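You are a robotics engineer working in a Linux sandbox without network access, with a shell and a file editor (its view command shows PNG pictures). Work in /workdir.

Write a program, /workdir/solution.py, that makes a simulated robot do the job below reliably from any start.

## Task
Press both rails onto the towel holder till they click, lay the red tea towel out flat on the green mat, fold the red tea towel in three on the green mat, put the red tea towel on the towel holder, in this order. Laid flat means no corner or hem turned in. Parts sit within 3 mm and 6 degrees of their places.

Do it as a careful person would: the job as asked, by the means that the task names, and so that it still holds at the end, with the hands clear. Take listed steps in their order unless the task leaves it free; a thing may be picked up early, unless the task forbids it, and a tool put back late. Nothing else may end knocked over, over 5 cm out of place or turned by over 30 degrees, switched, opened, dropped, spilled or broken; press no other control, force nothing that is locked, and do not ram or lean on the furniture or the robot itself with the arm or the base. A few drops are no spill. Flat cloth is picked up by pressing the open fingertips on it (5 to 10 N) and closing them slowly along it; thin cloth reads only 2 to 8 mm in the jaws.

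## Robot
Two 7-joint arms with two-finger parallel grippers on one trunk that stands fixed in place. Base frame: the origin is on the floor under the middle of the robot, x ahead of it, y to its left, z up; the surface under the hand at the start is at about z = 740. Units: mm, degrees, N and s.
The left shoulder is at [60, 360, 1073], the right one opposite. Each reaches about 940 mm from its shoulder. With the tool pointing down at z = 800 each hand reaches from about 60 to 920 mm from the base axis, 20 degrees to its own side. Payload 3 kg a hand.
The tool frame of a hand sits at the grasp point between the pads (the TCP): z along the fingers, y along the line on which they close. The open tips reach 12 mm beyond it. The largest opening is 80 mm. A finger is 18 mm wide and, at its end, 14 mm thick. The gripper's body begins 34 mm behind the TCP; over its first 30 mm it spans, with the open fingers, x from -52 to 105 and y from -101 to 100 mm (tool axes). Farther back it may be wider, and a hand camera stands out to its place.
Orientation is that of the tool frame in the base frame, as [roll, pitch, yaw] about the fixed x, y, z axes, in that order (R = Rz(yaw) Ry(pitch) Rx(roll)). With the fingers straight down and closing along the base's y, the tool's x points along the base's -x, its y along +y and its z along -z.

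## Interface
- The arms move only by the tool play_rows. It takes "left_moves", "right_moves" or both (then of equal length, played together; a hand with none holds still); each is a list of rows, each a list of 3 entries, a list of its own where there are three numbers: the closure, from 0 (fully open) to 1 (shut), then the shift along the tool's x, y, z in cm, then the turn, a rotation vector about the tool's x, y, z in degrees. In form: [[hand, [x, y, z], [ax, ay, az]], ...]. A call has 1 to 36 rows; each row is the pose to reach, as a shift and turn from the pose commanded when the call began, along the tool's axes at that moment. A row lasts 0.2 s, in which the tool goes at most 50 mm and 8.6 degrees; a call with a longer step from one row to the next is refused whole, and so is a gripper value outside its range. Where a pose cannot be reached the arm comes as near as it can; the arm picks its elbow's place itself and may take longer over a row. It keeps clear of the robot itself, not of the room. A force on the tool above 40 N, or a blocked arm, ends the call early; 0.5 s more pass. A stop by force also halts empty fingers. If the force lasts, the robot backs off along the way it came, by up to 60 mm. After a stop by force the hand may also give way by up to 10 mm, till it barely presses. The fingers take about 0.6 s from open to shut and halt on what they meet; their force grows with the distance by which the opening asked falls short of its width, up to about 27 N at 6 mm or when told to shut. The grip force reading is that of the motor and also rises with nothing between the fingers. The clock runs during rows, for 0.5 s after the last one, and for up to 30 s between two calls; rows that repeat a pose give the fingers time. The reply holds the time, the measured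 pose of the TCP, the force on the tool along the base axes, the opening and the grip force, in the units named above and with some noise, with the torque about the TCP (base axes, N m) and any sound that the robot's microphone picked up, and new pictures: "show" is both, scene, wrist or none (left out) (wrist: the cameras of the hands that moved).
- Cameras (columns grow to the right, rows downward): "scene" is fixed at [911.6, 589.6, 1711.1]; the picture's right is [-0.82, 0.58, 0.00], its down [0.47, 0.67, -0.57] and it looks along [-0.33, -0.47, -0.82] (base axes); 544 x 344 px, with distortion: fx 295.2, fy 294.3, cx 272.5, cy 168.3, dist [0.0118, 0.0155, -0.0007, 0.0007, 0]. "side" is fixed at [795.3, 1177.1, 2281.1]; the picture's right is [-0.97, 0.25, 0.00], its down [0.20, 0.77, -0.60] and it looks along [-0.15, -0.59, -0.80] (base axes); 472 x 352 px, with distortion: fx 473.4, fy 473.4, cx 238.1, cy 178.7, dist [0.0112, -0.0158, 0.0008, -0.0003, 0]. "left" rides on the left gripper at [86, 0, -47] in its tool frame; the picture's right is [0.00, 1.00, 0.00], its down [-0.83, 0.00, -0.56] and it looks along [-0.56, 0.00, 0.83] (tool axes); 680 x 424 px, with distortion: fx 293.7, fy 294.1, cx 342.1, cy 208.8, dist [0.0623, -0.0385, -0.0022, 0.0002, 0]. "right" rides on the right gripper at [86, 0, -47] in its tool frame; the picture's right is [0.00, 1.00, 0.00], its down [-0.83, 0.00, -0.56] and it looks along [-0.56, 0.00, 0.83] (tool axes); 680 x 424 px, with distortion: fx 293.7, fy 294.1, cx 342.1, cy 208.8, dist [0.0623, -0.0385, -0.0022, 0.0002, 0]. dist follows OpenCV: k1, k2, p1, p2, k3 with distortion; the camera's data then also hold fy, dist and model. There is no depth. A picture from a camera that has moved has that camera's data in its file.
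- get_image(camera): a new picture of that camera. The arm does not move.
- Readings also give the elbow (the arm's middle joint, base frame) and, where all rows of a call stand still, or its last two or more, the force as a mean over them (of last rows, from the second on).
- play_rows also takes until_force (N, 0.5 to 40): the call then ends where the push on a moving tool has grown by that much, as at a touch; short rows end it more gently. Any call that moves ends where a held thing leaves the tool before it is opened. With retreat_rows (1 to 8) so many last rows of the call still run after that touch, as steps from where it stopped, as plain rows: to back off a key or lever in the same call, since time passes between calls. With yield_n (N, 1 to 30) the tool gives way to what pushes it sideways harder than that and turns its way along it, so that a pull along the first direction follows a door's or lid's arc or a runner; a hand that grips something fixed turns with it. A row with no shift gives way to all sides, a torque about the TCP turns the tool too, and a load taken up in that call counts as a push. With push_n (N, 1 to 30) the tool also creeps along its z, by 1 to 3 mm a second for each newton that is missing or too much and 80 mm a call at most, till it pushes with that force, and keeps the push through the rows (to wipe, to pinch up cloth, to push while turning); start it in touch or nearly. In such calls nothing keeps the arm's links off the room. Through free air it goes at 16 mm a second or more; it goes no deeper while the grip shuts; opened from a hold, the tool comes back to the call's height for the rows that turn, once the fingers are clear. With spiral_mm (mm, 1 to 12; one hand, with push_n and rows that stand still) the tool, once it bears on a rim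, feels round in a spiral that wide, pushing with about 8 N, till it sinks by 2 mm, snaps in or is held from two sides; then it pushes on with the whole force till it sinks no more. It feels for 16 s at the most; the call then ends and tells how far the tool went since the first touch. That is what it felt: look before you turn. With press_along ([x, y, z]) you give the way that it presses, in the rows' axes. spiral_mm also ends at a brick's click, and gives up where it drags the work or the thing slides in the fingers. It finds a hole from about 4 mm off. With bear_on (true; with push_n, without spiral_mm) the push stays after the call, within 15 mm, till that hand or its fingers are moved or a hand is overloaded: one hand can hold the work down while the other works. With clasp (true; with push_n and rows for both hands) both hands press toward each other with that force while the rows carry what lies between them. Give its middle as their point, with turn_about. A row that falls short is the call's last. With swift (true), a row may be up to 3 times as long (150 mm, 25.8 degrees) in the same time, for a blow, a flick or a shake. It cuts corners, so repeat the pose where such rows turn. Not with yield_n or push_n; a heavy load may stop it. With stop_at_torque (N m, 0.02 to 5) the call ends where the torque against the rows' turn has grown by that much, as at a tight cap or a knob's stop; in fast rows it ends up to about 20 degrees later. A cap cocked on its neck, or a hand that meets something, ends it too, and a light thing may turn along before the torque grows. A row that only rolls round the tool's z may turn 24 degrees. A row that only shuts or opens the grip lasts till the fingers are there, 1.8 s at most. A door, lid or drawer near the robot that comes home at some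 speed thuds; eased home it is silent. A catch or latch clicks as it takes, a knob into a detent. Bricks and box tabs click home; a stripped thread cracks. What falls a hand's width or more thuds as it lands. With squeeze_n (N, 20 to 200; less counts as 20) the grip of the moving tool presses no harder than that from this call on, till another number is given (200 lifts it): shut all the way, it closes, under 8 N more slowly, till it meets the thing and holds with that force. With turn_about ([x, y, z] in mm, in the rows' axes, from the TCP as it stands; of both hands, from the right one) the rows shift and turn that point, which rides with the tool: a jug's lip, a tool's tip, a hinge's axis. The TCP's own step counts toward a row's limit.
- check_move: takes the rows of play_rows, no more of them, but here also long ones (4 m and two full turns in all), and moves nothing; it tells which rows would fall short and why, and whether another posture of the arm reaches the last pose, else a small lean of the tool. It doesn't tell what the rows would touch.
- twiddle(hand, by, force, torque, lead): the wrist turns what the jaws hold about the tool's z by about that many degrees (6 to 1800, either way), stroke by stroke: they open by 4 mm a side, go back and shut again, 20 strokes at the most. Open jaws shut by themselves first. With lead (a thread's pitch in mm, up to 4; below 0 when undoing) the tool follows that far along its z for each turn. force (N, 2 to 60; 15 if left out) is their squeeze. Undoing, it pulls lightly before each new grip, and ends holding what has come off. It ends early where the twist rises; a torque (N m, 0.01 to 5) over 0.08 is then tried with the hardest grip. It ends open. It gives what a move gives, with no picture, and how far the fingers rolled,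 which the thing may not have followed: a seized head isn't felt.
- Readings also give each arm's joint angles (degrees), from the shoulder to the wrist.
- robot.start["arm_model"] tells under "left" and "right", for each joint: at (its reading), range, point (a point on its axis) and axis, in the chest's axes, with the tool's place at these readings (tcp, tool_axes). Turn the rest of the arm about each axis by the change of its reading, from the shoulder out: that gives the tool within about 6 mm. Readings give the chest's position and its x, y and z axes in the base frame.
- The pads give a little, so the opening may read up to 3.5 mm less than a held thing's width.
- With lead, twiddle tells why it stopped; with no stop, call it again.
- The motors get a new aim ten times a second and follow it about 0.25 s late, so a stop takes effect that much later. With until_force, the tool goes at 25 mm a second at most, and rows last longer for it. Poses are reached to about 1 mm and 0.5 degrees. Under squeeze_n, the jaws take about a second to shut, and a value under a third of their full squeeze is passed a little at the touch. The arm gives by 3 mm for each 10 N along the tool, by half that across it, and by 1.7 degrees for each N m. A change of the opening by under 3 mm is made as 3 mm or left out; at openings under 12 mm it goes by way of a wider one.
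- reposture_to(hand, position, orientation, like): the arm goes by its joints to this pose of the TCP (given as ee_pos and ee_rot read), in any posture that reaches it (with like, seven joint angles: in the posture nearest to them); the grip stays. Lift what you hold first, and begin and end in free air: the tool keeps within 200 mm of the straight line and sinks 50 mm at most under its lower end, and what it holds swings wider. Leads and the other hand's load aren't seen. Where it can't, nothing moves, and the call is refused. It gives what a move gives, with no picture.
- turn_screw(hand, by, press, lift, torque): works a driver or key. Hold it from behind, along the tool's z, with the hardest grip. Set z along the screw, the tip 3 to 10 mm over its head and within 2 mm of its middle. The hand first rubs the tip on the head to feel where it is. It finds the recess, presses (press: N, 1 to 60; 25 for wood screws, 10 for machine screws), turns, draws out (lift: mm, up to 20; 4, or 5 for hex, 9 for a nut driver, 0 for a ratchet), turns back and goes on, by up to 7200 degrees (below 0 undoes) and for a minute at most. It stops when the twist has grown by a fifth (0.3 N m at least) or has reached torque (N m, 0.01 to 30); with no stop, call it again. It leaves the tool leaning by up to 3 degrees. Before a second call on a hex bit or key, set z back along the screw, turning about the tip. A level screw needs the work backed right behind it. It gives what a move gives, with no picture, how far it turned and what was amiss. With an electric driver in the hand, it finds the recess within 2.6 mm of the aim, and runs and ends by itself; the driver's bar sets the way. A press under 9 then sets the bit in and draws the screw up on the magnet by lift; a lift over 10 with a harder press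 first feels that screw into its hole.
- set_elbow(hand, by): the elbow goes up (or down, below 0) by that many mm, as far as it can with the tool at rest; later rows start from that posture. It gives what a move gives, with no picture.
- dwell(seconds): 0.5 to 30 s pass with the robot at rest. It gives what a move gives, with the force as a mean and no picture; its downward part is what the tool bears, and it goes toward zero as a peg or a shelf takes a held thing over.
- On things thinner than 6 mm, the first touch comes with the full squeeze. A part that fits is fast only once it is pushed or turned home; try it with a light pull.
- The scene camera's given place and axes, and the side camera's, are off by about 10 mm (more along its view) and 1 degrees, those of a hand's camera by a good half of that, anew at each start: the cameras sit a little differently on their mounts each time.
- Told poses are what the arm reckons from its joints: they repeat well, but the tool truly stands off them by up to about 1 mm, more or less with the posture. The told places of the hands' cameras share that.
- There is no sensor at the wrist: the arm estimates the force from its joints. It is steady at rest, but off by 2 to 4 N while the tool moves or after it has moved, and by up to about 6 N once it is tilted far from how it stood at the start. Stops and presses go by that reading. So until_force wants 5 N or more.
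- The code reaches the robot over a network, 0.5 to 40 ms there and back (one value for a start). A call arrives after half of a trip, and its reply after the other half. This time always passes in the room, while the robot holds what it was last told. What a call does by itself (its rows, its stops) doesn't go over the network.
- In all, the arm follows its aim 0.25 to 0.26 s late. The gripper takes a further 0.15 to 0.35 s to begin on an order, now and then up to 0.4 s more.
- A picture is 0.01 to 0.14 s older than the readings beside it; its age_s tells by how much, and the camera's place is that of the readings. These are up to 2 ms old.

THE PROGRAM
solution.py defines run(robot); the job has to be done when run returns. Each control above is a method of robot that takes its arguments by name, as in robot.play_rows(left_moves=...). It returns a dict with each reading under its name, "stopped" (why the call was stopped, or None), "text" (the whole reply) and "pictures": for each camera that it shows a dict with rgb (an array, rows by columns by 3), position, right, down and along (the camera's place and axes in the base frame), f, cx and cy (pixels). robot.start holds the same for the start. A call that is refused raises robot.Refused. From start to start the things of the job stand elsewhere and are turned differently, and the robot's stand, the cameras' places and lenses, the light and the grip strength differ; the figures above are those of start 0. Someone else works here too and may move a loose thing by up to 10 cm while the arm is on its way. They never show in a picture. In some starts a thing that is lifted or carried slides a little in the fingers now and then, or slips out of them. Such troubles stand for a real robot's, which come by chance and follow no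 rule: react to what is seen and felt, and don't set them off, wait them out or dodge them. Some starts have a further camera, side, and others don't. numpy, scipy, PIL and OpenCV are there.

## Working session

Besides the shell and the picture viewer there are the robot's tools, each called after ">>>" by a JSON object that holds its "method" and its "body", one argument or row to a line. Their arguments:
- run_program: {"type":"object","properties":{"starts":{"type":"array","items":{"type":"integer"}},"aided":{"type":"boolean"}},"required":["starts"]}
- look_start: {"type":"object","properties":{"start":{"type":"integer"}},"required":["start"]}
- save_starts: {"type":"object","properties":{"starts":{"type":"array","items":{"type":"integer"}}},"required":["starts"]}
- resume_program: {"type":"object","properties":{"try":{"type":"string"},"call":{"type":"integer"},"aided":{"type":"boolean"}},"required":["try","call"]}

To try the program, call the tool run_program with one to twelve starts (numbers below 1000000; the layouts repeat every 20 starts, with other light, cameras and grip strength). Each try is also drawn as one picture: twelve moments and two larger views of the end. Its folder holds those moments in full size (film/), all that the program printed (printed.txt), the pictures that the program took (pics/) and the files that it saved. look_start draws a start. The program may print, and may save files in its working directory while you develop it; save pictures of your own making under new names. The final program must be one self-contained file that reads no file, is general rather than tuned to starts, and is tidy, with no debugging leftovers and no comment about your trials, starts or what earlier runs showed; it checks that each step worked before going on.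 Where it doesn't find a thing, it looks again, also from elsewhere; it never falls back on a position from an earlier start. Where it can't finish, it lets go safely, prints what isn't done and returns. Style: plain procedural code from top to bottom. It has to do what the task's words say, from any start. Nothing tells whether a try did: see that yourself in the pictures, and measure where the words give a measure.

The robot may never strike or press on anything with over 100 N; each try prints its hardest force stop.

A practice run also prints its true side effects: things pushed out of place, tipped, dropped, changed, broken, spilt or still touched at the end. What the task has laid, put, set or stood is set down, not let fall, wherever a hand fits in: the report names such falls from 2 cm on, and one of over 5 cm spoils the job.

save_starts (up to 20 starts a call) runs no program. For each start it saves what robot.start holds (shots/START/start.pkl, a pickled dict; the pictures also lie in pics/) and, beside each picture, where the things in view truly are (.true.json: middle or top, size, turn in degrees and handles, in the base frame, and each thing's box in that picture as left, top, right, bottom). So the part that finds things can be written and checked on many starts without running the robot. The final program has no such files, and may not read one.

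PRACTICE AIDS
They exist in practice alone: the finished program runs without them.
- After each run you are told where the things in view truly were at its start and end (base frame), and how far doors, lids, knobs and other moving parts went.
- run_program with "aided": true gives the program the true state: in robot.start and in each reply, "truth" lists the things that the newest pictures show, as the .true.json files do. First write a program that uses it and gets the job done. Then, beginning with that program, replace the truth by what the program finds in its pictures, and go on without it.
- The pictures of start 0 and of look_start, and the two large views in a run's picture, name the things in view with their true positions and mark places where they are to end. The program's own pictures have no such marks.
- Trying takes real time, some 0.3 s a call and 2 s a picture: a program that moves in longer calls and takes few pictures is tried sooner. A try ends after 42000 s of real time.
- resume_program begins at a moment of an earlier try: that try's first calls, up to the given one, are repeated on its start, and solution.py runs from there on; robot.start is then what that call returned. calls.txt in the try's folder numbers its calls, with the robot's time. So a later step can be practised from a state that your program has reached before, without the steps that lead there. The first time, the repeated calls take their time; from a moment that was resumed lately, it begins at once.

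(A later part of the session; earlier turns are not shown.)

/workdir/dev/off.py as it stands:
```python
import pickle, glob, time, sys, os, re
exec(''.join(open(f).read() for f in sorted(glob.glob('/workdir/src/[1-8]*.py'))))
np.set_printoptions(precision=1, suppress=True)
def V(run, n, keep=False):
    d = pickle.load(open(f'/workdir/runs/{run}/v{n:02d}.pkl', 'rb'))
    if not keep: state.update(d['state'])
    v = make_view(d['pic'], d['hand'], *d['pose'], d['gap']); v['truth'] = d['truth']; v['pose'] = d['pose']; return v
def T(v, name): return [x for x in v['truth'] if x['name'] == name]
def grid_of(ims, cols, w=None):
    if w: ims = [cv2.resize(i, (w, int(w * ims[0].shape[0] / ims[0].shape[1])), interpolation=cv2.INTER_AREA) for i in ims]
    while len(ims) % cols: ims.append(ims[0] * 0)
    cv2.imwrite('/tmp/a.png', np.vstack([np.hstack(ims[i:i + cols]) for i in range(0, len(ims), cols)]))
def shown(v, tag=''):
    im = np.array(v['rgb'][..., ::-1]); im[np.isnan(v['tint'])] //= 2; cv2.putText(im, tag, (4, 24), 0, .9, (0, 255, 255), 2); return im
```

```bash
cd /workdir; cat src/50_cloth_vision.py src/90_run.py
```

```text
# ---------------------------------------------------------------- seeing the towel

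def spot_towel(view, z=TABLE + 2):
    """The towel from above: its patch, its rim and the run of its stripes."""
    middle = state['mat']['xy']
    grid = plan_grid(middle + [-212, -660], middle + [480, 640], 1.5)
    level = levels(view, grid, z)
    red = cv2.morphologyEx((level < RED).astype(np.uint8), cv2.MORPH_OPEN, disc(3))
    patches = blobs(cv2.morphologyEx(red, cv2.MORPH_CLOSE, disc(13)), 2500)
    if not patches:
        return None
    mask = patches[0]
    blue = np.nan_to_num(plan(view, 'logs', grid, z)[..., 2])
    core = cv2.erode(red, disc(5)).astype(np.float32)
    red_blue = cv2.blur(blue * core, (31, 31)) / np.maximum(cv2.blur(core, (31, 31)), 1e-3)
    white = (blue > red_blue + 1.0) & (level < 0.25)
    mask = mask | (white & (cv2.dilate(mask.astype(np.uint8), disc(11)) > 0))
    mask = cv2.morphologyEx(mask.astype(np.uint8), cv2.MORPH_CLOSE, disc(5))
    contour = max(cv2.findContours(mask, cv2.RETR_EXTERNAL, cv2.CHAIN_APPROX_NONE)[0], key=len)
    mask = cv2.fillPoly(np.zeros_like(mask), [contour], 1)
    rim = grid[contour[:, 0, 1], contour[:, 0, 0]]
    run = np.r_[0, np.cumsum(np.linalg.norm(np.diff(rim, axis=0), axis=1))]
    rim = np.stack([np.interp(np.arange(0, run[-1], 2.0), run, rim[:, k]) for k in (0, 1)], 1)
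    slope = np.gradient(smooth(np.nan_to_num(level)))
    points = grid[mask > 0]
    return {'grid': grid, 'mask': mask, 'rim': rim, 'points': points, 'xy': points.mean(0),
            'area': len(points) * 1.5 ** 2, 'level': level,
            'stripes': -(slope[0] + 1j * slope[1]) ** 2 * cv2.erode(mask, disc(7)),
            'cut_off': np.isnan(level[cv2.dilate(mask, disc(7)) > 0]).sum() > 20}


def cells_of(towel, points):
    cells = np.rint((points - towel['grid'][0, 0]) / 1.5).astype(int)
    return (np.clip(cells[..., 0], 0, towel['mask'].shape[0] - 1), np.clip(cells[..., 1], 0, towel['mask'].shape[1] - 1))


def stripe_run(towel, xy, radius):
    """Heading of the stripes round a place, and how well they agree on it (0 to 1)."""
    near = towel['points'][np.linalg.norm(towel['points'] - xy, axis=1) < radius]
    votes = towel['stripes'][cells_of(towel, near)]
    return np.degrees(np.angle(votes.sum())) / 2, abs(votes.sum()) / (np.abs(votes).sum() + 1e-9)


def true_corners(towel):
    """Corners of the rim where one hem runs with the stripes and the other across them."""
    rim = towel['rim']
    back, ahead = np.roll(rim, 18, 0) - rim, np.roll(rim, -18, 0) - rim
    sharpness = np.sum(back * ahead, 1) / (np.linalg.norm(back, axis=1) * np.linalg.norm(ahead, axis=1) + 1e-9)
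    corners = []
    for k in np.argsort(-sharpness):
        if sharpness[k] < -0.5:
            break
        around = np.roll(rim, 26 - k, 0)[:53]
        if sharpness[k] < np.roll(sharpness, 10 - k)[:21].max():
            continue
        middles = [around[:22].mean(0), around[31:].mean(0)]
        sides = [np.linalg.eigh(np.cov(part.T))[1][:, 1] for part in (around[:22], around[31:])]
        sides = [side * np.sign(side @ (middle - rim[k])) for side, middle in zip(sides, middles)]
        if abs(sides[0] @ sides[1]) > 0.5:
            continue
        xy = middles[0] + sides[0] * np.linalg.solve(np.c_[sides[0], -sides[1]], middles[1] - middles[0])[0]
        inside = xy + 28 * (sides[0] + sides[1])
        if not towel['mask'][cells_of(towel, inside)] or np.linalg.norm(xy - rim[k]) > 9:
            continue
        beyond = xy + np.array([20 * sides[0] - 6 * sides[1], 20 * sides[1] - 6 * sides[0]])
        if np.isnan(towel['level'][cells_of(towel, beyond)]).any():
            continue
        stripes, agreement = stripe_run(towel, inside, 30)
        long, short = sorted(sides, key=lambda side: -abs(side @ way(stripes)))
        misfit = abs(nearest_turn(heading(long) - stripes, 0)) + abs(nearest_turn(heading(short) - stripes - 90, 0))
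        if misfit < 30 and agreement > 0.55:
            inward = way(heading(long) + 90)
            corners.append({'xy': xy, 'long': long, 'inward': inward * np.sign(inward @ short), 'misfit': misfit})
    return corners


def outline_box(towel):
    """Middle, length, width and heading of the smallest rectangle round the towel."""
    middle, size, angle = cv2.minAreaRect(towel['rim'].astype(np.float32))
    return np.array(middle), max(size), min(size), angle + 90 * (size[1] > size[0])


def off_mat(towel):
    """By how much the towel stands out over the mat's edge."""
    mat = state['mat']
    local = (towel['rim'] - mat['xy']) @ np.array([way(mat['yaw']), way(mat['yaw'] + 90)]).T
    return (np.abs(local) - mat['size'][:2] / 2).max()


def lies_flat(towel):
    _, length, breadth, _ = outline_box(towel)
    return (len(true_corners(towel)) == 4 and towel['area'] > 0.945 * LONG * SHORT
            and towel['area'] > 0.92 * length * breadth and off_mat(towel) < 2)


def lies_folded(towel):
    _, length, breadth, _ = outline_box(towel)
    return (SHORT - 22 < length < SHORT + 22 and LONG / 3 - 18 < breadth < LONG / 3 + 25
            and towel['area'] > 0.85 * length * breadth)


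def look_at_towel(robot, xy, hand='left', yaw=0, z=TABLE + 2):
    """The whole towel, seen from above its middle; it is sought all over the table if need be."""
    elsewhere = [state['mat']['xy'] + [0, y] for y in (0, 330, -330)]
    towel = None
    for _ in range(5):
        towel = spot_towel(look(robot, hand, xy, yaw, 470), z)
        if towel and np.linalg.norm(towel['xy'] - xy) < (45 if towel['cut_off'] else 110):
            break
        if not towel and not elsewhere:
            break
        xy = towel['xy'] if towel else elsewhere.pop(0)
        hand = 'left' if xy[1] > -130 else 'right'
    return towel


def clear_of_holder(xy, yaw):
    """Whether a hand that pinches there keeps its fingers off the board and its body off the rails."""
    board = state['board']
    local = (np.reshape(xy, (-1, 2)) - board['xy']) @ np.array([way(board['yaw']), way(board['yaw'] + 90)]).T
    clear = np.all(np.abs(local) < [105, 45], 1) | np.any(np.abs(local) > np.array(BOARD[:2]) / 2 + 48, 1)
    for rail in state['rails']:
        for along in np.linspace(-BAR[0] / 2, BAR[0] / 2, 9):
            offset = rail['xy'] + along * way(rail['yaw']) - np.reshape(xy, (-1, 2))
            clear &= (np.abs(offset @ way(yaw) + 26) > 90) | (np.abs(offset @ way(yaw + 90)) > 113)
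    return clear


def pinch_spot(towel, hand, wanted, yaw, freedom, turn_cost):
    """The place and yaw nearest to the wanted ones at which both open fingertips land on cloth."""
    near = towel['points'][np.linalg.norm(towel['points'] - wanted, axis=1) < 130][::3]
    best = None
    for turn in np.arange(-freedom, freedom + 1, 15):
        tips = np.array([a * way(yaw + turn) + b * way(yaw + turn + 90) for a in (-7, 7) for b in (-37, -31, 0, 31, 37)])
        fits = towel['mask'][cells_of(towel, near[:, None] + tips)].all(1) & clear_of_holder(near, yaw + turn)
        costs = np.where(fits, np.linalg.norm(near - wanted, axis=1) + turn_cost * abs(turn), np.inf)
        if fits.any() and (best is None or costs.min() < best[0]):
            spot = at(near[costs.argmin()], TABLE + 14)
            if spare_reach(hand, spot, pitched(hand, spot, yaw + turn)) > -5:
                best = costs.min(), spot[:2], yaw + turn
    return best and best[1:]


def hems_of(towel):
    """The hems that run from a true corner for most of their length, each with its two ends."""
    corners, hems = true_corners(towel), []
    for corner in corners:
        for length, onward, aside in ((LONG, corner['long'], corner['inward']), (SHORT, corner['inward'], corner['long'])):
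            along, off = (towel['points'] - corner['xy']) @ onward, np.abs((towel['points'] - corner['xy']) @ aside)
            reach = along - 0.5 * off - 1.2 * np.maximum(off - 0.08 * along, 0)
            end = towel['points'][np.argmax(np.where(along < length + 12, reach, -np.inf))]
            run, span = unit(end - corner['xy']), np.linalg.norm(end - corner['xy'])
            if not 0.68 * length < span < length + 25 or run @ onward < 0.88:
                continue
            inward = way(heading(run) + 90) * np.sign(way(heading(run) + 90) @ aside)
            beside = corner['xy'] + np.linspace(0.15, 0.85, 15)[:, None] * span * run - 32 * inward
            mates = [other for other in corners if np.linalg.norm(other['xy'] - end) < 35
                     and other['long' if length == LONG else 'inward'] @ run < -0.8
                     and other['inward' if length == LONG else 'long'] @ inward > 0.7]
            other = {'xy': end, 'long': -run, 'inward': inward} if length == LONG else {'xy': end, 'long': inward, 'inward': -run}
            hems.append({'ends': [corner, mates[0] if mates else other], 'length': length, 'span': span, 'inward': inward,
                         'clean': bool(mates), 'exposed': 1 - towel['mask'][cells_of(towel, beside)].mean()})
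    return hems


def hem_grips(towel, hem):
    """For each hand a pinch along the stripes at one end of the hem; None if they are out of reach."""
    choices = []
    for ends in (hem['ends'], hem['ends'][::-1]):
        yaw = heading(ends[0]['xy'] - ends[1]['xy']) - 90
        middle = (ends[0]['xy'] + ends[1]['xy']) / 2
        yaw = nearest_turn(yaw, 0, 360)
        if abs(yaw + np.clip(middle[1] / 8, -25, 25)) > 100:
            continue
        grips = {}
        for hand, end, side in zip(HANDS, ends, (-1, 1)):
            wanted = yaw + side * 90 if hem['length'] == SHORT else yaw + 180 * (side * yaw < -45)
            grips[hand] = pinch_spot(towel, hand, end['xy'] + 42 * end['long'] + 10 * end['inward'],
                                     nearest_turn(heading(end['long']) + 90, wanted), 30, 0.6)
        if all(grips.values()) and np.linalg.norm(grips['left'][0] - grips['right'][0]) > 0.62 * hem['length']:
            choices.append((abs(yaw + middle[1] / 8), grips))
    return min(choices, key=lambda choice: choice[0])[1] if choices else None


def choose_hem(towel, last_held, long_lays):
    """The hem most likely to open the towel when it hangs from it, with its grips; None if there is none."""
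    opened = towel['area'] / (LONG * SHORT)
    hems = []
    for hem in hems_of(towel):
        merit = 200 * min(hem['span'] / hem['length'], 0.97) + 30 * hem['clean'] + 40 * hem['exposed']
        if last_held is not None:
            merit += 0.1 * min(np.linalg.norm((hem['ends'][0]['xy'] + hem['ends'][1]['xy']) / 2 - last_held), SHORT)
        if hem['length'] == LONG:
            merit += 70 - 40 * long_lays if opened > 0.66 or hem['clean'] else -80
        hems.append((merit, hem))
    for merit, hem in sorted(hems, key=lambda item: -item[0]):
        hem['grips'] = hem_grips(towel, hem)
        if merit > 165 and hem['grips']:
            return hem
    return None


def outer_corners(towel):
    """The four outermost points of a towel that lies along the mat: near right and left, then far right and left."""
    axes = np.array([way(nearest_turn(outline_box(towel)[3], 90) + turn) for turn in (-90, 0)])
    return np.array([towel['rim'][np.argmax(towel['rim'] @ (signs @ axes))] for signs in QUARTERS])


def run(robot):
    state.update(readings=robot.start, opening={hand: 80 for hand in HANDS}, clicks=0, tints={},
                 mount={hand: np.zeros(6) for hand in HANDS})
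    if not survey(robot):
        return print('no survey')
    if not mount_rails(robot):
        return print('rails failed')
    home = dict(state['board'])
    if not clear_mat(robot):
        return print('slide failed')
    towel = spread_towel(robot)
    if not towel:
        return print('not flat')
    if not fold_towel(robot, towel):
        put_down(robot)
        return print('fold failed')
    towel = look_at_towel(robot, state['mat']['xy'])
    print('folded', lies_folded(towel), np.round(outline_box(towel)[1:]))
```

```bash
cd /workdir; cat src/60_cloth.py; cat dev/hooks.py dev/mk.py; ls dev runs
```

```text
# ---------------------------------------------------------------- handling the towel

def holds_cloth(hand):
    return gap(hand) > 1.0 and state['opening'][hand] == 0


def surface(xy):
    return BOARD_TOP if np.all(np.abs(on_board(xy)) < np.array(BOARD[:2]) / 2) else TABLE


def pinch(robot, spots, slides=None, opening=60):
    """Presses the open fingertips on the cloth at (xy, yaw), slides them if asked, and shuts them along it."""
    above, routes = {}, {}
    for hand, (xy, yaw) in spots.items():
        touch = at(xy, surface(xy) + 15)
        axes = pitched(hand, touch, yaw)
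        touch[:2] -= 12 * axes[:2, 2]
        above[hand] = touch + [0, 0, 95], axes, opening
        routes[hand] = [(touch + [0, 0, 24], axes), (touch + [0, 0, 8], axes), (touch, axes)]
    go(robot, **above)
    travel(robot, **routes)
    rows = {}
    for hand in spots:
        position, axes = pose(hand)
        slide = at(slides[hand], 0) if slides else np.zeros(3)
        rows[hand] = [(position + s * slide, axes, width) for s, width in
                      ((0, opening), (0, opening), (0.5, opening), (1, opening), (1, 0), (1, 0))]
    play(robot, rows, push_n=8)
    travel(robot, rest=1, **{hand: [(pose(hand)[0] + [0, 0, 12], pose(hand)[1])] for hand in spots})
    return all(holds_cloth(hand) for hand in spots)


def smooth_out(robot, slides, opening=62):
    """Opens the pinches with the fingertips pressed on the cloth, so that they draw the pleats out again."""
    rows = {}
    for hand, slide in slides.items():
        position, axes = pose(hand)
        rows[hand] = [(position + s * at(slide, 0), axes, s * opening) for s in (0, 0, 0.25, 0.5, 0.75, 1, 1, 1)]
    play(robot, rows, push_n=5)
    travel(robot, **{hand: [(pose(hand)[0] + [0, 0, 15], pose(hand)[1]), (pose(hand)[0] + [0, 0, 80], pose(hand)[1])]
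                     for hand in slides})


def put_down(robot):
    """Lowers to the table whatever cloth is still held, clear of the holder, and opens both hands."""
    for hand in HANDS:
        position, axes = pose(hand)
        if holds_cloth(hand) and position[2] > TABLE + 45:
            xy = np.array([position[0], max(position[1], state['mat']['xy'][1] - 130)])
            low = at(xy, TABLE + 35)
            travel(robot, **{hand: [(at(xy, position[2]), axes),
                                    (low, pitched(hand, low, heading(-axes[:2, 0])))]})
        if state['opening'][hand] == 0:
            let_go(robot, [hand], 60)


def grip_tip(robot, hand, towel, toward):
    """Pinches the part of the towel that stands out farthest that way."""
    for attempt in range(3):
        tip = towel['points'][np.argmax(towel['points'] @ toward)]
        inward = unit(towel['points'][np.linalg.norm(towel['points'] - tip, axis=1) < 60].mean(0) - tip)
        spot = pinch_spot(towel, hand, tip + (10 + 25 * attempt) * inward, easy_yaw(hand, tip) / 2, 75, 0.08)
        if spot and pinch(robot, {hand: spot}, opening=60 + 6 * attempt):
            return True
        if spot:
            let_go(robot, [hand], 60)
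        go(robot, **{hand: viewpoint(hand, tip + 60 * inward, 0, 400)})
        towel = spot_towel(photo(robot, hand))
        if not towel:
            break
    return False


def hang_and_trail(robot, hand):
    """Lets the towel hang from one hand, then lays it in a band along the mat; returns where the band begins."""
    middle = state['mat']['xy']
    side = 1 if hand == 'left' else -1
    begin = np.array([min(middle[0] - 40, 540), middle[1] / 2 - 50 if hand == 'left' else 170])
    position, axes = pose(hand)
    high, low = at(begin, 1275), at(begin + [0, side * (510 if hand == 'left' else 290)], 785)
    lifted = at(position, 1050) + 0.3 * at(begin - position[:2], 0)
    if not travel(robot, rest=3, **{hand: [(position + [0, 0, 60], axes), (lifted, leaning(hand, lifted, 0)),
                                           (high, leaning(hand, high, 0))]}) or not holds_cloth(hand):
        return None
    travel(robot, **{hand: [(low, down(0))]})
    return begin if holds_cloth(hand) else None


def side_by_side(middle, z, half, yaw, turns, level=False):
    """Poses of both hands either side of a place, each turned by its own angle from `yaw`."""
    poses = []
    for hand, side in zip(HANDS, (1, -1)):
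        position = at(middle + side * half * way(yaw + 90), z)
        poses.append((position, (pitched if level else leaning)(hand, position, yaw + turns[hand])))
    return poses


def hang_and_lay(robot, half, turns, y, onward, hem_x, top=1062):
    """Lifts what both hands hold till it hangs free, and lays it by drawing it along x; False if it slipped."""
    left, right = pose('left')[0], pose('right')[0]
    middle, yaw = (left + right)[:2] / 2, heading(left - right) - 90
    now = np.linalg.norm((left - right)[:2]) / 2
    begin = np.array([hem_x - onward * 318, y])
    route = [side_by_side(middle + s * (begin - middle), z, now + t * (half - now), yaw * (1 - r), turns)
             for s, z, t, r in ((0.1, 840, 0, 0.1), (0.45, 960, 0, 0.5), (0.85, top + 15, 0.3, 1), (1, top, 1, 1))]
    travel(robot, step=40, rest=3, **dict(zip(HANDS, zip(*route))))
    if not all(holds_cloth(hand) for hand in HANDS):
        return False
    route = [side_by_side(np.array([hem_x - onward * back, y]), z, half, 0, turns, level=True)
             for back, z in ((40, 777), (0, 758))]
    travel(robot, step=35, **dict(zip(HANDS, zip(*route))))
    return all(holds_cloth(hand) for hand in HANDS)


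def shake_out(robot, towel, attempt):
    """Hangs the towel by one tip after another, then lays it stretched between the last two."""
    middle = state['mat']['xy']
    hand = 'left' if towel['xy'][1] > middle[1] - 120 else 'right'
    outward = towel['rim'] - towel['xy']
    bias = way(90 + 130 * attempt) if hand == 'left' else way(90)
    if not grip_tip(robot, hand, towel, unit(outward[np.argmax(np.linalg.norm(outward, axis=1) + 0.3 * outward @ bias)])):
        return
    begin = hang_and_trail(robot, hand)
    put_down(robot)
    if begin is None or hand == 'right':
        return
    towel = look_at_towel(robot, begin + [0, 230])
    if not towel or not grip_tip(robot, 'left', towel, np.array([0, -1.0])):
        return
    begin = hang_and_trail(robot, 'left')
    if begin is None:
        return
    go(robot, right=viewpoint('right', begin + [0, 90], 0, 400))
    towel = spot_towel(photo(robot, 'right'))
    if not towel or not grip_tip(robot, 'right', towel, np.array([0, -1.0])):
        return
    left, right = pose('left'), pose('right')
    half = min(np.linalg.norm(left[0] - right[0]) / 2, 225)
    yaw = heading(left[0] - right[0]) - 90
    turns = {'left': 0, 'right': heading(-right[1][:2, 0]) - yaw}
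    hang_and_lay(robot, half, turns, middle[1] + 80, -1, middle[0] - 130)


def lay_by_hem(robot, hem):
    """Takes a long hem near both ends, and lays the towel on the mat from it; returns where that hem lies."""
    grips, middle = hem['grips'], state['mat']['xy']
    span = grips['left'][0] - grips['right'][0]
    slides = {hand: 28 * way(yaw + 90) * -side for (hand, (_, yaw)), side in zip(grips.items(), (1, -1))}
    if not pinch(robot, grips, slides):
        return None
    half = np.linalg.norm(span) / 2 - 28
    if hem['clean']:
        margins = [(grips[hand][0] - end['xy']) @ end['long'] for hand, end in zip(HANDS, hem['ends'])]
        half = max(half, (LONG - sum(margins)) / 2 - 34)
    place = middle + [hem['onward'] * (SHORT / 2 - 10), 12 if hem['clean'] else 50]
    if not hang_and_lay(robot, half, {hand: 0 for hand in HANDS}, place[1], hem['onward'], place[0]):
        return None
    smooth_out(robot, {'left': (0, 30), 'right': (0, -30)})
    return place


def spread_towel(robot):
    """Works the towel till it lies flat on the mat; returns how it lies then."""
    xy, last_held, shakes, hems = state['mat']['xy'] + [-30, 300], None, 0, 0
    for _ in range(12):
        towel = look_at_towel(robot, xy)
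        if not towel or lies_flat(towel):
            return towel
        hem = hem_grips(towel, last_held) if hems < 4 else None
        if hem:
            last_held, hems = lay_by_hem(robot, hem), hems + 1
        else:
            shake_out(robot, towel, shakes)
            last_held, shakes, hems = None, shakes + 1, 0
        put_down(robot)
        xy = state['mat']['xy'] + [0, 40]
    return None


def fold_plan(towel):
    """For each hand the pinch at a third of a long hem and the hem's far end, chosen for the easiest reach."""
    corners = [corner['xy'] for corner in true_corners(towel)]
    corners.sort(key=lambda xy: xy[0])
    hems = [sorted(corners[:2], key=lambda xy: xy[1]), sorted(corners[2:], key=lambda xy: xy[1])]
    across = unit(sum(hems[1]) - sum(hems[0]))
    plans = []
    for order in (1, -1):
        for hands in (HANDS, HANDS[::-1]):
            ways = {hand: [xy + inward * 11 * across for xy in hem[::order]]
                    for hand, hem, inward in zip(hands, hems, (1, -1))}
            ways = {hand: ((2 * first + last) / 3, last) for hand, (first, last) in ways.items()}
            spare = min(spare_reach(hand, at(xy, z), down(0, -12))
                        for hand, places in ways.items() for xy in places for z in (TABLE + 14, TABLE + 90))
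            clear = all(clear_of_holder(places[1] + 25 * unit(places[1] - places[0]), 0)[0] for places in ways.values())
            plans.append((min(spare, 25) + 100 * clear + 3 * order, ways))
    return max(plans, key=lambda item: item[0])[1]


def fold_towel(robot, towel):
    """Lifts the towel along the line at a third of its length, and swings that line over onto the far hem."""
    ways = fold_plan(towel)
    onward = unit(sum(last - first for first, last in ways.values()))
    yaw = nearest_turn(heading(onward) + 90, 0)
    if not pinch(robot, {hand: (first, yaw) for hand, (first, _) in ways.items()}, {hand: 28 * onward for hand in ways}):
        return False
    routes = {}
    for hand, (first, last) in ways.items():
        hinge, radius = (first + last) / 2, np.linalg.norm(last - first) / 2 - 28
        places = [at(hinge - onward * radius * way(angle)[0] * stretch, TABLE + 14 + radius * way(angle)[1] * stretch)
                  for angle, stretch in ((25, 1), (45, 1), (68, 1), (90, 1), (112, 0.97), (135, 0.95), (157, 0.95))]
        places.append(at(hinge + onward * (radius - 5), TABLE + 23))
        routes[hand] = [(place, pitched(hand, place, yaw)) for place in places]
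    travel(robot, step=26, **routes)
    if not all(holds_cloth(hand) for hand in HANDS):
        return False
    here = {hand: pose(hand) for hand in HANDS}
    play(robot, {hand: [(position + at(onward * shift, rise), axes, 30) for shift, rise in
                        ((0, 0), (15, 1), (30, 2), (45, 3), (55, 20), (55, 60))]
                 for hand, (position, axes) in here.items()})
    return True




# ======== development hooks (not part of the final program)
import pickle as _pk, time as _tm, functools as _ft, traceback as _tb
_D = {'n': 0, 'depth': 0, 't0': _tm.time()}
def _fmt(x, d=0):
    if isinstance(x, np.ndarray): return str(np.round(x, 1).tolist()) if x.size < 8 else '<a>'
    if isinstance(x, (float, np.floating)): return '%.1f' % x
    if isinstance(x, dict): return '{' + ' '.join('%s:%s' % (k, _fmt(v, d + 1)) for k, v in x.items() if k not in ('grid', 'mask', 'rim', 'points', 'level', 'stripes', 'size', 'edge', 'swell', 'ends')) + '}'
    if isinstance(x, (list, tuple)): return '(' + ' '.join(_fmt(v, d + 1) for v in x) + ')'
    return str(x) if isinstance(x, (str, int, bool, np.bool_, type(None), np.integer)) else ''
def _log(*a):
    with open('log.txt', 'a') as f: f.write('%6.1f %4d ' % (state.get('readings', {}).get('time_s', 0), _tm.time() - _D['t0']) + '  ' * _D['depth'] + ' '.join(map(str, a)) + '\n')
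def _trace(name):
    fn = globals()[name]
    @_ft.wraps(fn)
    def w(*a, **k):
        _log('>', name, _fmt(a[1:])[:170]); _D['depth'] += 1
        try: r = fn(*a, **k)
        finally: _D['depth'] -= 1
        _log('<', name, _fmt(r)[:260], 'w', gap('left'), gap('right')); return r
    globals()[name] = w
for _n in TRACE:
    if _n in globals(): _trace(_n)
_play = play
def play(robot, rows, **o):
    r = _play(robot, rows, **o); R = state['readings']; _D['calls'] = _D.get('calls', 0) + 1
    odd = [l[:150] for l in R['text'].splitlines() if l.startswith('heard') or 'short' in l or 'reach' in l]
    miss = max(np.linalg.norm(pose(h)[0] - p[-1][0]) for h, p in rows.items())
    if odd or R['stopped'] or miss > 5 or 'push_n' in o:
        _log('! call', _D['calls'], o, *['%s %s F%s w%s' % (h[0], _fmt(pose(h)[0]), _fmt(np.array(R[h + '_contact_force'])), gap(h)) for h in rows], 'miss %.0f' % miss, (R['stopped'] or '')[:90], odd)
    return r
def photo(robot, hand):
    r = robot.get_image(camera=hand); pic = r['pictures'][hand]; _D['n'] += 1; _D['calls'] = _D.get('calls', 0) + 1
    keep = {k: v for k, v in state.items() if k != 'readings'}
    _pk.dump(dict(pic=pic, hand=hand, pose=pose(hand), gap=gap(hand), truth=r.get('truth'), state=keep), open('v%02d.pkl' % _D['n'], 'wb'))
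    T = [t for t in r.get('truth') or [] if t['name'] == 'red tea towel']
    _log('photo', 'v%02d' % _D['n'], hand, 'call', _D['calls'], *([T[0].get('lies_open'), np.array(T[0].get('own_corners', [])).astype(int).tolist()] if T else []))
    return make_view(pic, hand, *pose(hand), gap(hand))
_run = run
def run(robot):
    try: _run(robot)
    except Exception: _log(_tb.format_exc()); print(_tb.format_exc()[-400:])
def peek(robot, tag, cam='scene'):
    r = robot.get_image(camera=cam); _D['calls'] = _D.get('calls', 0) + 1; _D['p'] = _D.get('p', 0) + 1
    cv2.imwrite('p%02d.png' % _D['p'], r['pictures'][cam]['rgb'][..., ::-1])
    T = [t for t in r.get('truth') or [] if t['name'] == 'red tea towel']
    _log('peek p%02d' % _D['p'], tag, 'call', _D['calls'], 'w', gap('left'), gap('right'), *([T[0].get('lies_open'), np.array(T[0].get('own_corners', [])).astype(int).tolist()] if T else []))
class Late(Exception): pass
LIMIT = globals().get('LIMIT', 5400)
_play2 = play
def play(robot, rows, **o):
    if _tm.time() - _D['t0'] > LIMIT: raise Late()
    return _play2(robot, rows, **o)
# mk.py run vNN body.py : builds a dev solution.py that resumes with the state saved at that photo
import sys, pickle, base64, subprocess, re
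run, n, body = sys.argv[1:4]
d = pickle.load(open(f'/workdir/runs/{run}/v{int(n):02d}.pkl', 'rb'))
src = f'''
import pickle, base64
def run(robot):
    state.update(pickle.loads(base64.b64decode({base64.b64encode(pickle.dumps(d['state'])).decode()!r})))
    state['readings'] = robot.start
    _D['calls'] = {int(re.search(r'photo v%02d \w+ call (\d+)' % int(n), open(f'/workdir/runs/{run}/log.txt').read()).group(1))}
    trial(robot)
''' + open(body).read()
open('/tmp/resume_run.py', 'w').write(src)
subprocess.run(['/workdir/build.sh', 'dev', '/tmp/resume_run.py'])
print(re.search(r'photo v%02d \w+ call (\d+)' % int(n), open(f'/workdir/runs/{run}/log.txt').read()).group(0))
dev:
after.py
base.py
cam.py
choose.py
hooks.py
mk.py
mont.py
mont2.py
off.py
peeks.py
short.sh
src_013
towels.py

runs:
002_start0
003_start0
004_start1
004_start2
004_start3
004_start4
005_start0
005_start1
005_start2
005_start3
005_start4
005_start5
005_start6
005_start7
006_start7
007_start0
007_start1
007_start11
007_start12
007_start14
007_start16
007_start17
007_start18
007_start19
007_start3
007_start6
007_start8
008_start7
009_start7
010_start7
011_start7
012_start0
012_start1
012_start14
012_start19
012_start2
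012_start3
012_start4
012_start5
012_start6
012_start7
012_start8
012_start9
013_start0
013_start1
013_start14
013_start19
013_start2
013_start3
013_start4
013_start5
013_start6
013_start7
013_start8
013_start9
014_start14
```

```bash
cd /workdir; cat dev/short.sh dev/towels.py dev/choose.py dev/peeks.py; cat runs/014_start14/log.txt | cut -c1-220 | tail -40; ls runs/014_start14
```

```text
#!/bin/bash
# short.sh run from-pattern count
awk -v p="$2" 'f||$0~p{f=1;print}' runs/$1/log.txt | grep -v -E "(> set_down|< set_down|> look_at|> take_bar|< look_at_towel|> lies_flat|< lies_flat False|> hem_grips|< pinch True|> smooth_out|< smooth_out)" | sed -E 's/stopped in row . \((right|left) hand\): the force on the tool changed by as much as was asked; the//; s/\{xy:[^}]*area:([0-9]+)[^}]*\}/T\1/; s/ \[\[.*\]\]$//; s/out of reach, approached as far as the arm can/OOR/; s/  +/ /g' | cut -c1-${4:-210} | head -${3:-60}
# towels.py run [first] [count] [cols]: plan views of every towel photo
import sys; A=sys.argv[1:]
exec(open('/workdir/dev/off.py').read())
def planrgb(v, lo, hi, step):
    g = plan_grid(lo, hi, step); v['f32'] = np.asarray(v['rgb'], np.float32)
    im = np.nan_to_num(plan(v, 'f32', g, TABLE + 2))[::-1, ::-1, ::-1]
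    return np.ascontiguousarray(np.clip(im * 1.25, 0, 255).astype(np.uint8))
def cell(run, n, step=2.7):
    v = V(run, n); m = state['mat']['xy']; lo, hi = m + [-240, -330], m + [260, 480]
    im = planrgb(v, lo, hi, step); px = lambda p: (int((hi[1] - p[1]) / step), int((hi[0] - p[0]) / step))
    tw = T(v, 'red tea towel') if v['truth'] else []
    if tw:
        for k, c in enumerate(tw[0]['own_corners']): cv2.putText(im, str(k), (px(c)[0] - 4, px(c)[1] + 4), 0, .45, (255, 255, 0), 1)
    cv2.putText(im, f"{run.split('start')[1]}:{n} {tw[0]['lies_open'] if tw else ''}", (3, 14), 0, .5, (0, 255, 255), 1)
    return im
if __name__ == '__main__':
    ims = []
    for run in A[0].split(','):
        L = open(f'/workdir/runs/{run}/log.txt').read(); L = L[max(L.find('look_at_towel'), 0):]
        ns = [int(x) for x in re.findall(r'photo v(\d+)', L)]
        a = int(A[1]) if len(A) > 1 else 0; c = int(A[2]) if len(A) > 2 else 99
        ims += [cell(run, n) for n in ns[a:a + c]]
    grid_of(ims, int(A[3]) if len(A) > 3 else 5)
# choose.py runs pattern cols: the chosen hem on the first photo after each matching log line
import sys; A=sys.argv[1:]; sys.argv=sys.argv[:1]; __name__='x'
exec(open('/workdir/dev/towels.py').read().replace('A=sys.argv[1:]',''))
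ims=[]; step=3.0
for d in sorted(glob.glob(f'/workdir/runs/{A[0]}')):
    run=os.path.basename(d); armed=False
    for l in open(d+'/log.txt'):
        if re.search(A[1],l): armed=True
        m=re.search(r'photo v(\d+)',l)
        if m and armed:
            n=int(m.group(1)); armed=False; im=cell(run,n,step); t=spot_towel(V(run,n)); hi=state['mat']['xy']+[260,480]
            px=lambda p:(int((hi[1]-p[1])/step),int((hi[0]-p[0])/step))
            if t:
                for c in true_corners(t): cv2.circle(im,px(c['xy']),7,(0,255,255),1)
                h=choose_hem(t,None,0)
                cv2.putText(im,'%.2f'%(t['area']/LONG/SHORT),(3,30),0,.5,(0,0,0),1)
                if h:
                    for hand,(xy,yaw) in h['grips'].items(): cv2.line(im,px(xy+37*way(yaw+90)),px(xy-37*way(yaw+90)),(255,80,0) if hand=='left' else (255,0,255),3)
            ims.append(im)
print(len(ims)); a=int(A[3]) if len(A)>3 else 0; grid_of(ims[a:a+56],int(A[2]))
# peeks.py run cols width [crop l t r b]: peeks and photos in time order
import sys, glob, os, cv2, pickle, numpy as np
A=sys.argv; fs=sorted(glob.glob(f'/workdir/runs/{A[1]}/p[0-9]*.png')+glob.glob(f'/workdir/runs/{A[1]}/v[0-9]*.pkl'))
order=[w for l in open(f'/workdir/runs/{A[1]}/log.txt') for w in l.split() if len(w)==3 and w[0] in 'pv' and w[1:].isdigit()]
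w=int(A[3]); ims=[]
for n in order:
    if n[0]=='p':
        im=cv2.imread(f'/workdir/runs/{A[1]}/{n}.png')
        if len(A)>4 and im.shape[1]!=680: l,t,r,b=map(int,A[4:8]); im=im[t:b,l:r]
    else: im=pickle.load(open(f'/workdir/runs/{A[1]}/{n}.pkl','rb'))['pic']['rgb'][:330,75:605,::-1]
    im=cv2.resize(im,(w,int(w*.63)),interpolation=cv2.INTER_CUBIC); cv2.putText(im,n,(3,16),0,.55,(0,255,255),1); ims.append(im)
c=int(A[2])
while len(ims)%c: ims.append(ims[0]*0)
cv2.imwrite('/tmp/a.png',np.vstack([np.hstack(ims[i:i+c]) for i in range(0,len(ims),c)]))
 154.0  769 photo v01 left call 82 0.73 [[671, 168, 750], [499, 124, 742], [519, -211, 751], [695, -201, 742]]
 154.0  769 box [574.84484863  -9.13317871] 404.94744873046875 226.23440551757812 93.9567244052887
 159.7  796 ! call 85 {'push_n': 16, 'bear_on': True} r [579.5, -58.7, 753.7] F[-1.6, -3.2, 15.5] w0.0 miss 1  []
 164.0  841 ! call 87 {'push_n': 5} l [700.2, 259.1, 752.3] F[-4.0, -4.4, 5.6] w0.0 miss 2  []
 164.9  851 peek p01 left 1 call 89 w 0.0 0.0 0.66 [[702, 178, 746], [520, 128, 743], [527, -209, 751], [702, -177, 742]]
 170.2  904 ! call 91 {'push_n': 5} l [411.7, 240.5, 752.4] F[0.3, 0.3, -0.8] w0.0 miss 1  []
 170.9  913 peek p02 left -1 call 93 w 0.0 0.0 0.51 [[658, 165, 755], [513, 47, 762], [493, -122, 742], [653, -187, 743]]
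 171.9  920 ! call 94 {} r [576.7, -61.2, 792.4] F[0.1, -0.8, 0.2] w0.0 miss 8  []
 176.7  942 ! call 97 {'push_n': 16, 'bear_on': True} l [572.5, 40.9, 754.2] F[-1.3, 1.3, 13.4] w0.0 miss 2  []
 180.9  978 ! call 99 {'push_n': 5} r [736.9, -258.1, 752.4] F[0.0, -0.4, 2.1] w0.0 miss 1  []
 181.6  985 peek p03 right 1 call 101 w 0.0 0.0 0.56 [[680, 133, 754], [516, 60, 754], [545, -206, 748], [717, -191, 743]]
 186.9 1026 ! call 103 {'push_n': 5} r [449.2, -278.1, 752.6] F[2.4, 1.3, 3.1] w0.0 miss 1  []
 187.7 1032 peek p04 right -1 call 105 w 0.0 0.0 0.64 [[680, 134, 754], [516, 59, 753], [477, -225, 771], [707, -216, 743]]
 188.7 1038 ! call 106 {} l [569.9, 42.6, 790.7] F[0.8, 0.6, -0.9] w0.0 miss 10  []
 188.7 1038 > look_at_towel ([620.0, -105.1])
 192.2 1046   photo v02 left call 108 0.64 [[680, 134, 754], [516, 60, 753], [477, -225, 771], [707, -216, 743]]
 192.2 1046 < look_at_towel {xy:[592.5, -42.9] area:74160.0 cut_off:False} w 14.0 14.0
 192.2 1046 (array([578.38946533, -34.21730042]), 385.8719177246094, 240.69839477539062, 92.09253144264221) 0.5885714285714286
calls.txt
film
film.png
log.txt
p01.png
p02.png
p03.png
p04.png
pics
printed.txt
solution.py
v01.pkl
v02.pkl
```

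```bash
cd /workdir; cat dev/off.py; grep -n "photo" runs/013_start14/log.txt | cut -c1-200
```

```text
import pickle, glob, time, sys, os, re
exec(''.join(open(f).read() for f in sorted(glob.glob('/workdir/src/[1-8]*.py'))))
np.set_printoptions(precision=1, suppress=True)
def V(run, n, keep=False):
    d = pickle.load(open(f'/workdir/runs/{run}/v{n:02d}.pkl', 'rb'))
    if not keep: state.update(d['state'])
    v = make_view(d['pic'], d['hand'], *d['pose'], d['gap']); v['truth'] = d['truth']; v['pose'] = d['pose']; return v
def T(v, name): return [x for x in v['truth'] if x['name'] == name]
def grid_of(ims, cols, w=None):
    if w: ims = [cv2.resize(i, (w, int(w * ims[0].shape[0] / ims[0].shape[1])), interpolation=cv2.INTER_AREA) for i in ims]
    while len(ims) % cols: ims.append(ims[0] * 0)
    cv2.imwrite('/tmp/a.png', np.vstack([np.hstack(ims[i:i + cols]) for i in range(0, len(ims), cols)]))
def shown(v, tag=''):
    im = np.array(v['rgb'][..., ::-1]); im[np.isnan(v['tint'])] //= 2; cv2.putText(im, tag, (4, 24), 0, .9, (0, 255, 255), 2); return im
2:   1.9    7   photo v01 left call 2 0.24 [[579, 259, 742], [608, 164, 769], [431, 311, 743], [599, 388, 751]]
3:   1.9    9   photo v02 right call 3 0.24 [[579, 259, 742], [608, 164, 769], [431, 311, 743], [599, 388, 751]]
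4:   7.6   29   photo v03 left call 5 0.24 [[579, 259, 742], [608, 164, 769], [431, 311, 743], [599, 388, 751]]
5:   7.6   31   photo v04 right call 6 0.24 [[579, 259, 742], [608, 164, 769], [431, 311, 743], [599, 388, 751]]
6:  11.8   44   photo v05 left call 8 0.24 [[579, 259, 742], [608, 164, 769], [431, 311, 743], [599, 388, 751]]
7:  11.8   46   photo v06 right call 9 0.24 [[579, 259, 742], [608, 164, 769], [431, 311, 743], [599, 388, 751]]
10:  15.9   61   photo v07 right call 11 0.24 [[579, 259, 742], [608, 164, 769], [431, 311, 743], [599, 388, 751]]
14:  19.8   74     photo v08 right call 13 0.24 [[579, 259, 742], [608, 164, 769], [431, 311, 743], [599, 388, 751]]
28:  39.0  161   photo v09 right call 26 0.24 [[579, 259, 742], [608, 164, 769], [431, 311, 743], [599, 388, 751]]
32:  42.9  175     photo v10 right call 28 0.24 [[579, 259, 742], [608, 164, 769], [431, 311, 743], [599, 388, 751]]
43:  59.6  253   photo v11 right call 39 0.24 [[579, 259, 742], [608, 164, 769], [431, 311, 743], [599, 388, 751]]
47:  63.1  267     photo v12 right call 41 0.24 [[579, 259, 742], [608, 164, 769], [431, 311, 743], [599, 388, 751]]
50:  76.2  320     photo v13 right call 49 0.24 [[579, 259, 742], [608, 164, 769], [431, 311, 743], [599, 388, 751]]
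54:  79.2  329   photo v14 left call 51 0.24 [[579, 259, 742], [608, 164, 769], [431, 311, 743], [599, 388, 751]]
69: 104.3  567     photo v15 left call 61 0.4 [[530, 189, 741], [610, 17, 741], [510, 354, 741], [544, 462, 741]]
79: 126.2  772   photo v16 right call 69 0.33 [[543, 284, 741], [551, 397, 765], [492, 55, 745], [480, 97, 743]]
89: 153.9 1015   photo v17 left call 81 0.73 [[671, 168, 750], [499, 124, 742], [519, -211, 751], [695, -201, 742]]
107: 180.5 1310   photo v18 left call 91 0.87 [[765, 111, 754], [540, 46, 748], [511, -277, 741], [777, -259, 744]]
126: 206.3 1491   photo v19 left call 101 0.88 [[768, 87, 749], [529, 142, 741], [511, -292, 741], [756, -276, 741]]
143: 231.3 1651   photo v20 left call 111 0.94 [[735, 141, 741], [497, 102, 741], [472, -293, 741], [678, -280, 741]]
161: 256.8 1921   photo v21 left call 121 0.84 [[762, 175, 741], [597, 125, 741], [520, -279, 741], [723, -227, 741]]
175: 280.3 2224     photo v22 left call 132 0.4 [[572, 21, 741], [515, 33, 741], [558, 410, 743], [599, 215, 749]]
185: 302.4 2499   photo v23 right call 140 0.31 [[571, 391, 762], [477, 404, 756], [543, 9, 749], [536, 61, 744]]
197: 327.1 2772   photo v24 left call 152 0.45 [[519, 125, 741], [621, 131, 749], [473, -249, 745], [539, -193, 743]]
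214: 352.5 3014   photo v25 left call 162 0.43 [[518, 88, 799], [629, 78, 741], [519, -246, 759], [523, -196, 744]]
230: 377.3 3156     photo v26 left call 172 0.32 [[446, 37, 741], [518, 113, 746], [556, 343, 764], [525, 366, 741]]
239: 398.1 3291   photo v27 right call 180 0.37 [[573, 389, 785], [587, 248, 741], [533, -7, 745], [537, 83, 741]]
249: 424.8 3731   photo v28 left call 192 0.56 [[519, 185, 766], [668, 114, 754], [546, -269, 746], [610, -209, 741]]
266: 447.7 4066   photo v29 left call 202 0.56 [[517, 140, 742], [669, 63, 753], [531, -344, 748], [597, -264, 741]]
282: 470.0 4278   photo v30 left call 214 0.47 [[609, 51, 742], [619, 53, 743], [607, -285, 748], [542, -238, 742]]
297: 494.6 4527     photo v31 left call 225 0.31 [[552, 431, 741], [533, 434, 747], [660, 100, 748], [595, 112, 743]]
298: 496.2 4535     photo v32 left call 227 0.31 [[552, 431, 741], [533, 434, 747], [660, 100, 748], [595, 112, 743]]
308: 519.0 4739   photo v33 right call 235 0.42 [[580, 79, 743], [462, 43, 741], [639, 380, 741], [591, 397, 754]]
318: 543.6 5006   photo v34 left call 247 0.53 [[679, -191, 743], [494, -246, 741], [601, 139, 742], [549, 109, 743]]
334: 569.9 5207     photo v35 left call 257 0.4 [[583, 242, 741], [554, 436, 741], [594, 72, 751], [490, 6, 751]]
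343: 589.0 5352   photo v36 right call 265 0.3 [[609, 129, 752], [532, 122, 748], [544, 238, 742], [556, 403, 764]]
```

```bash
cd /workdir; python3 dev/towels.py 013_start14 0 15 5
```

```text
(no output)
```

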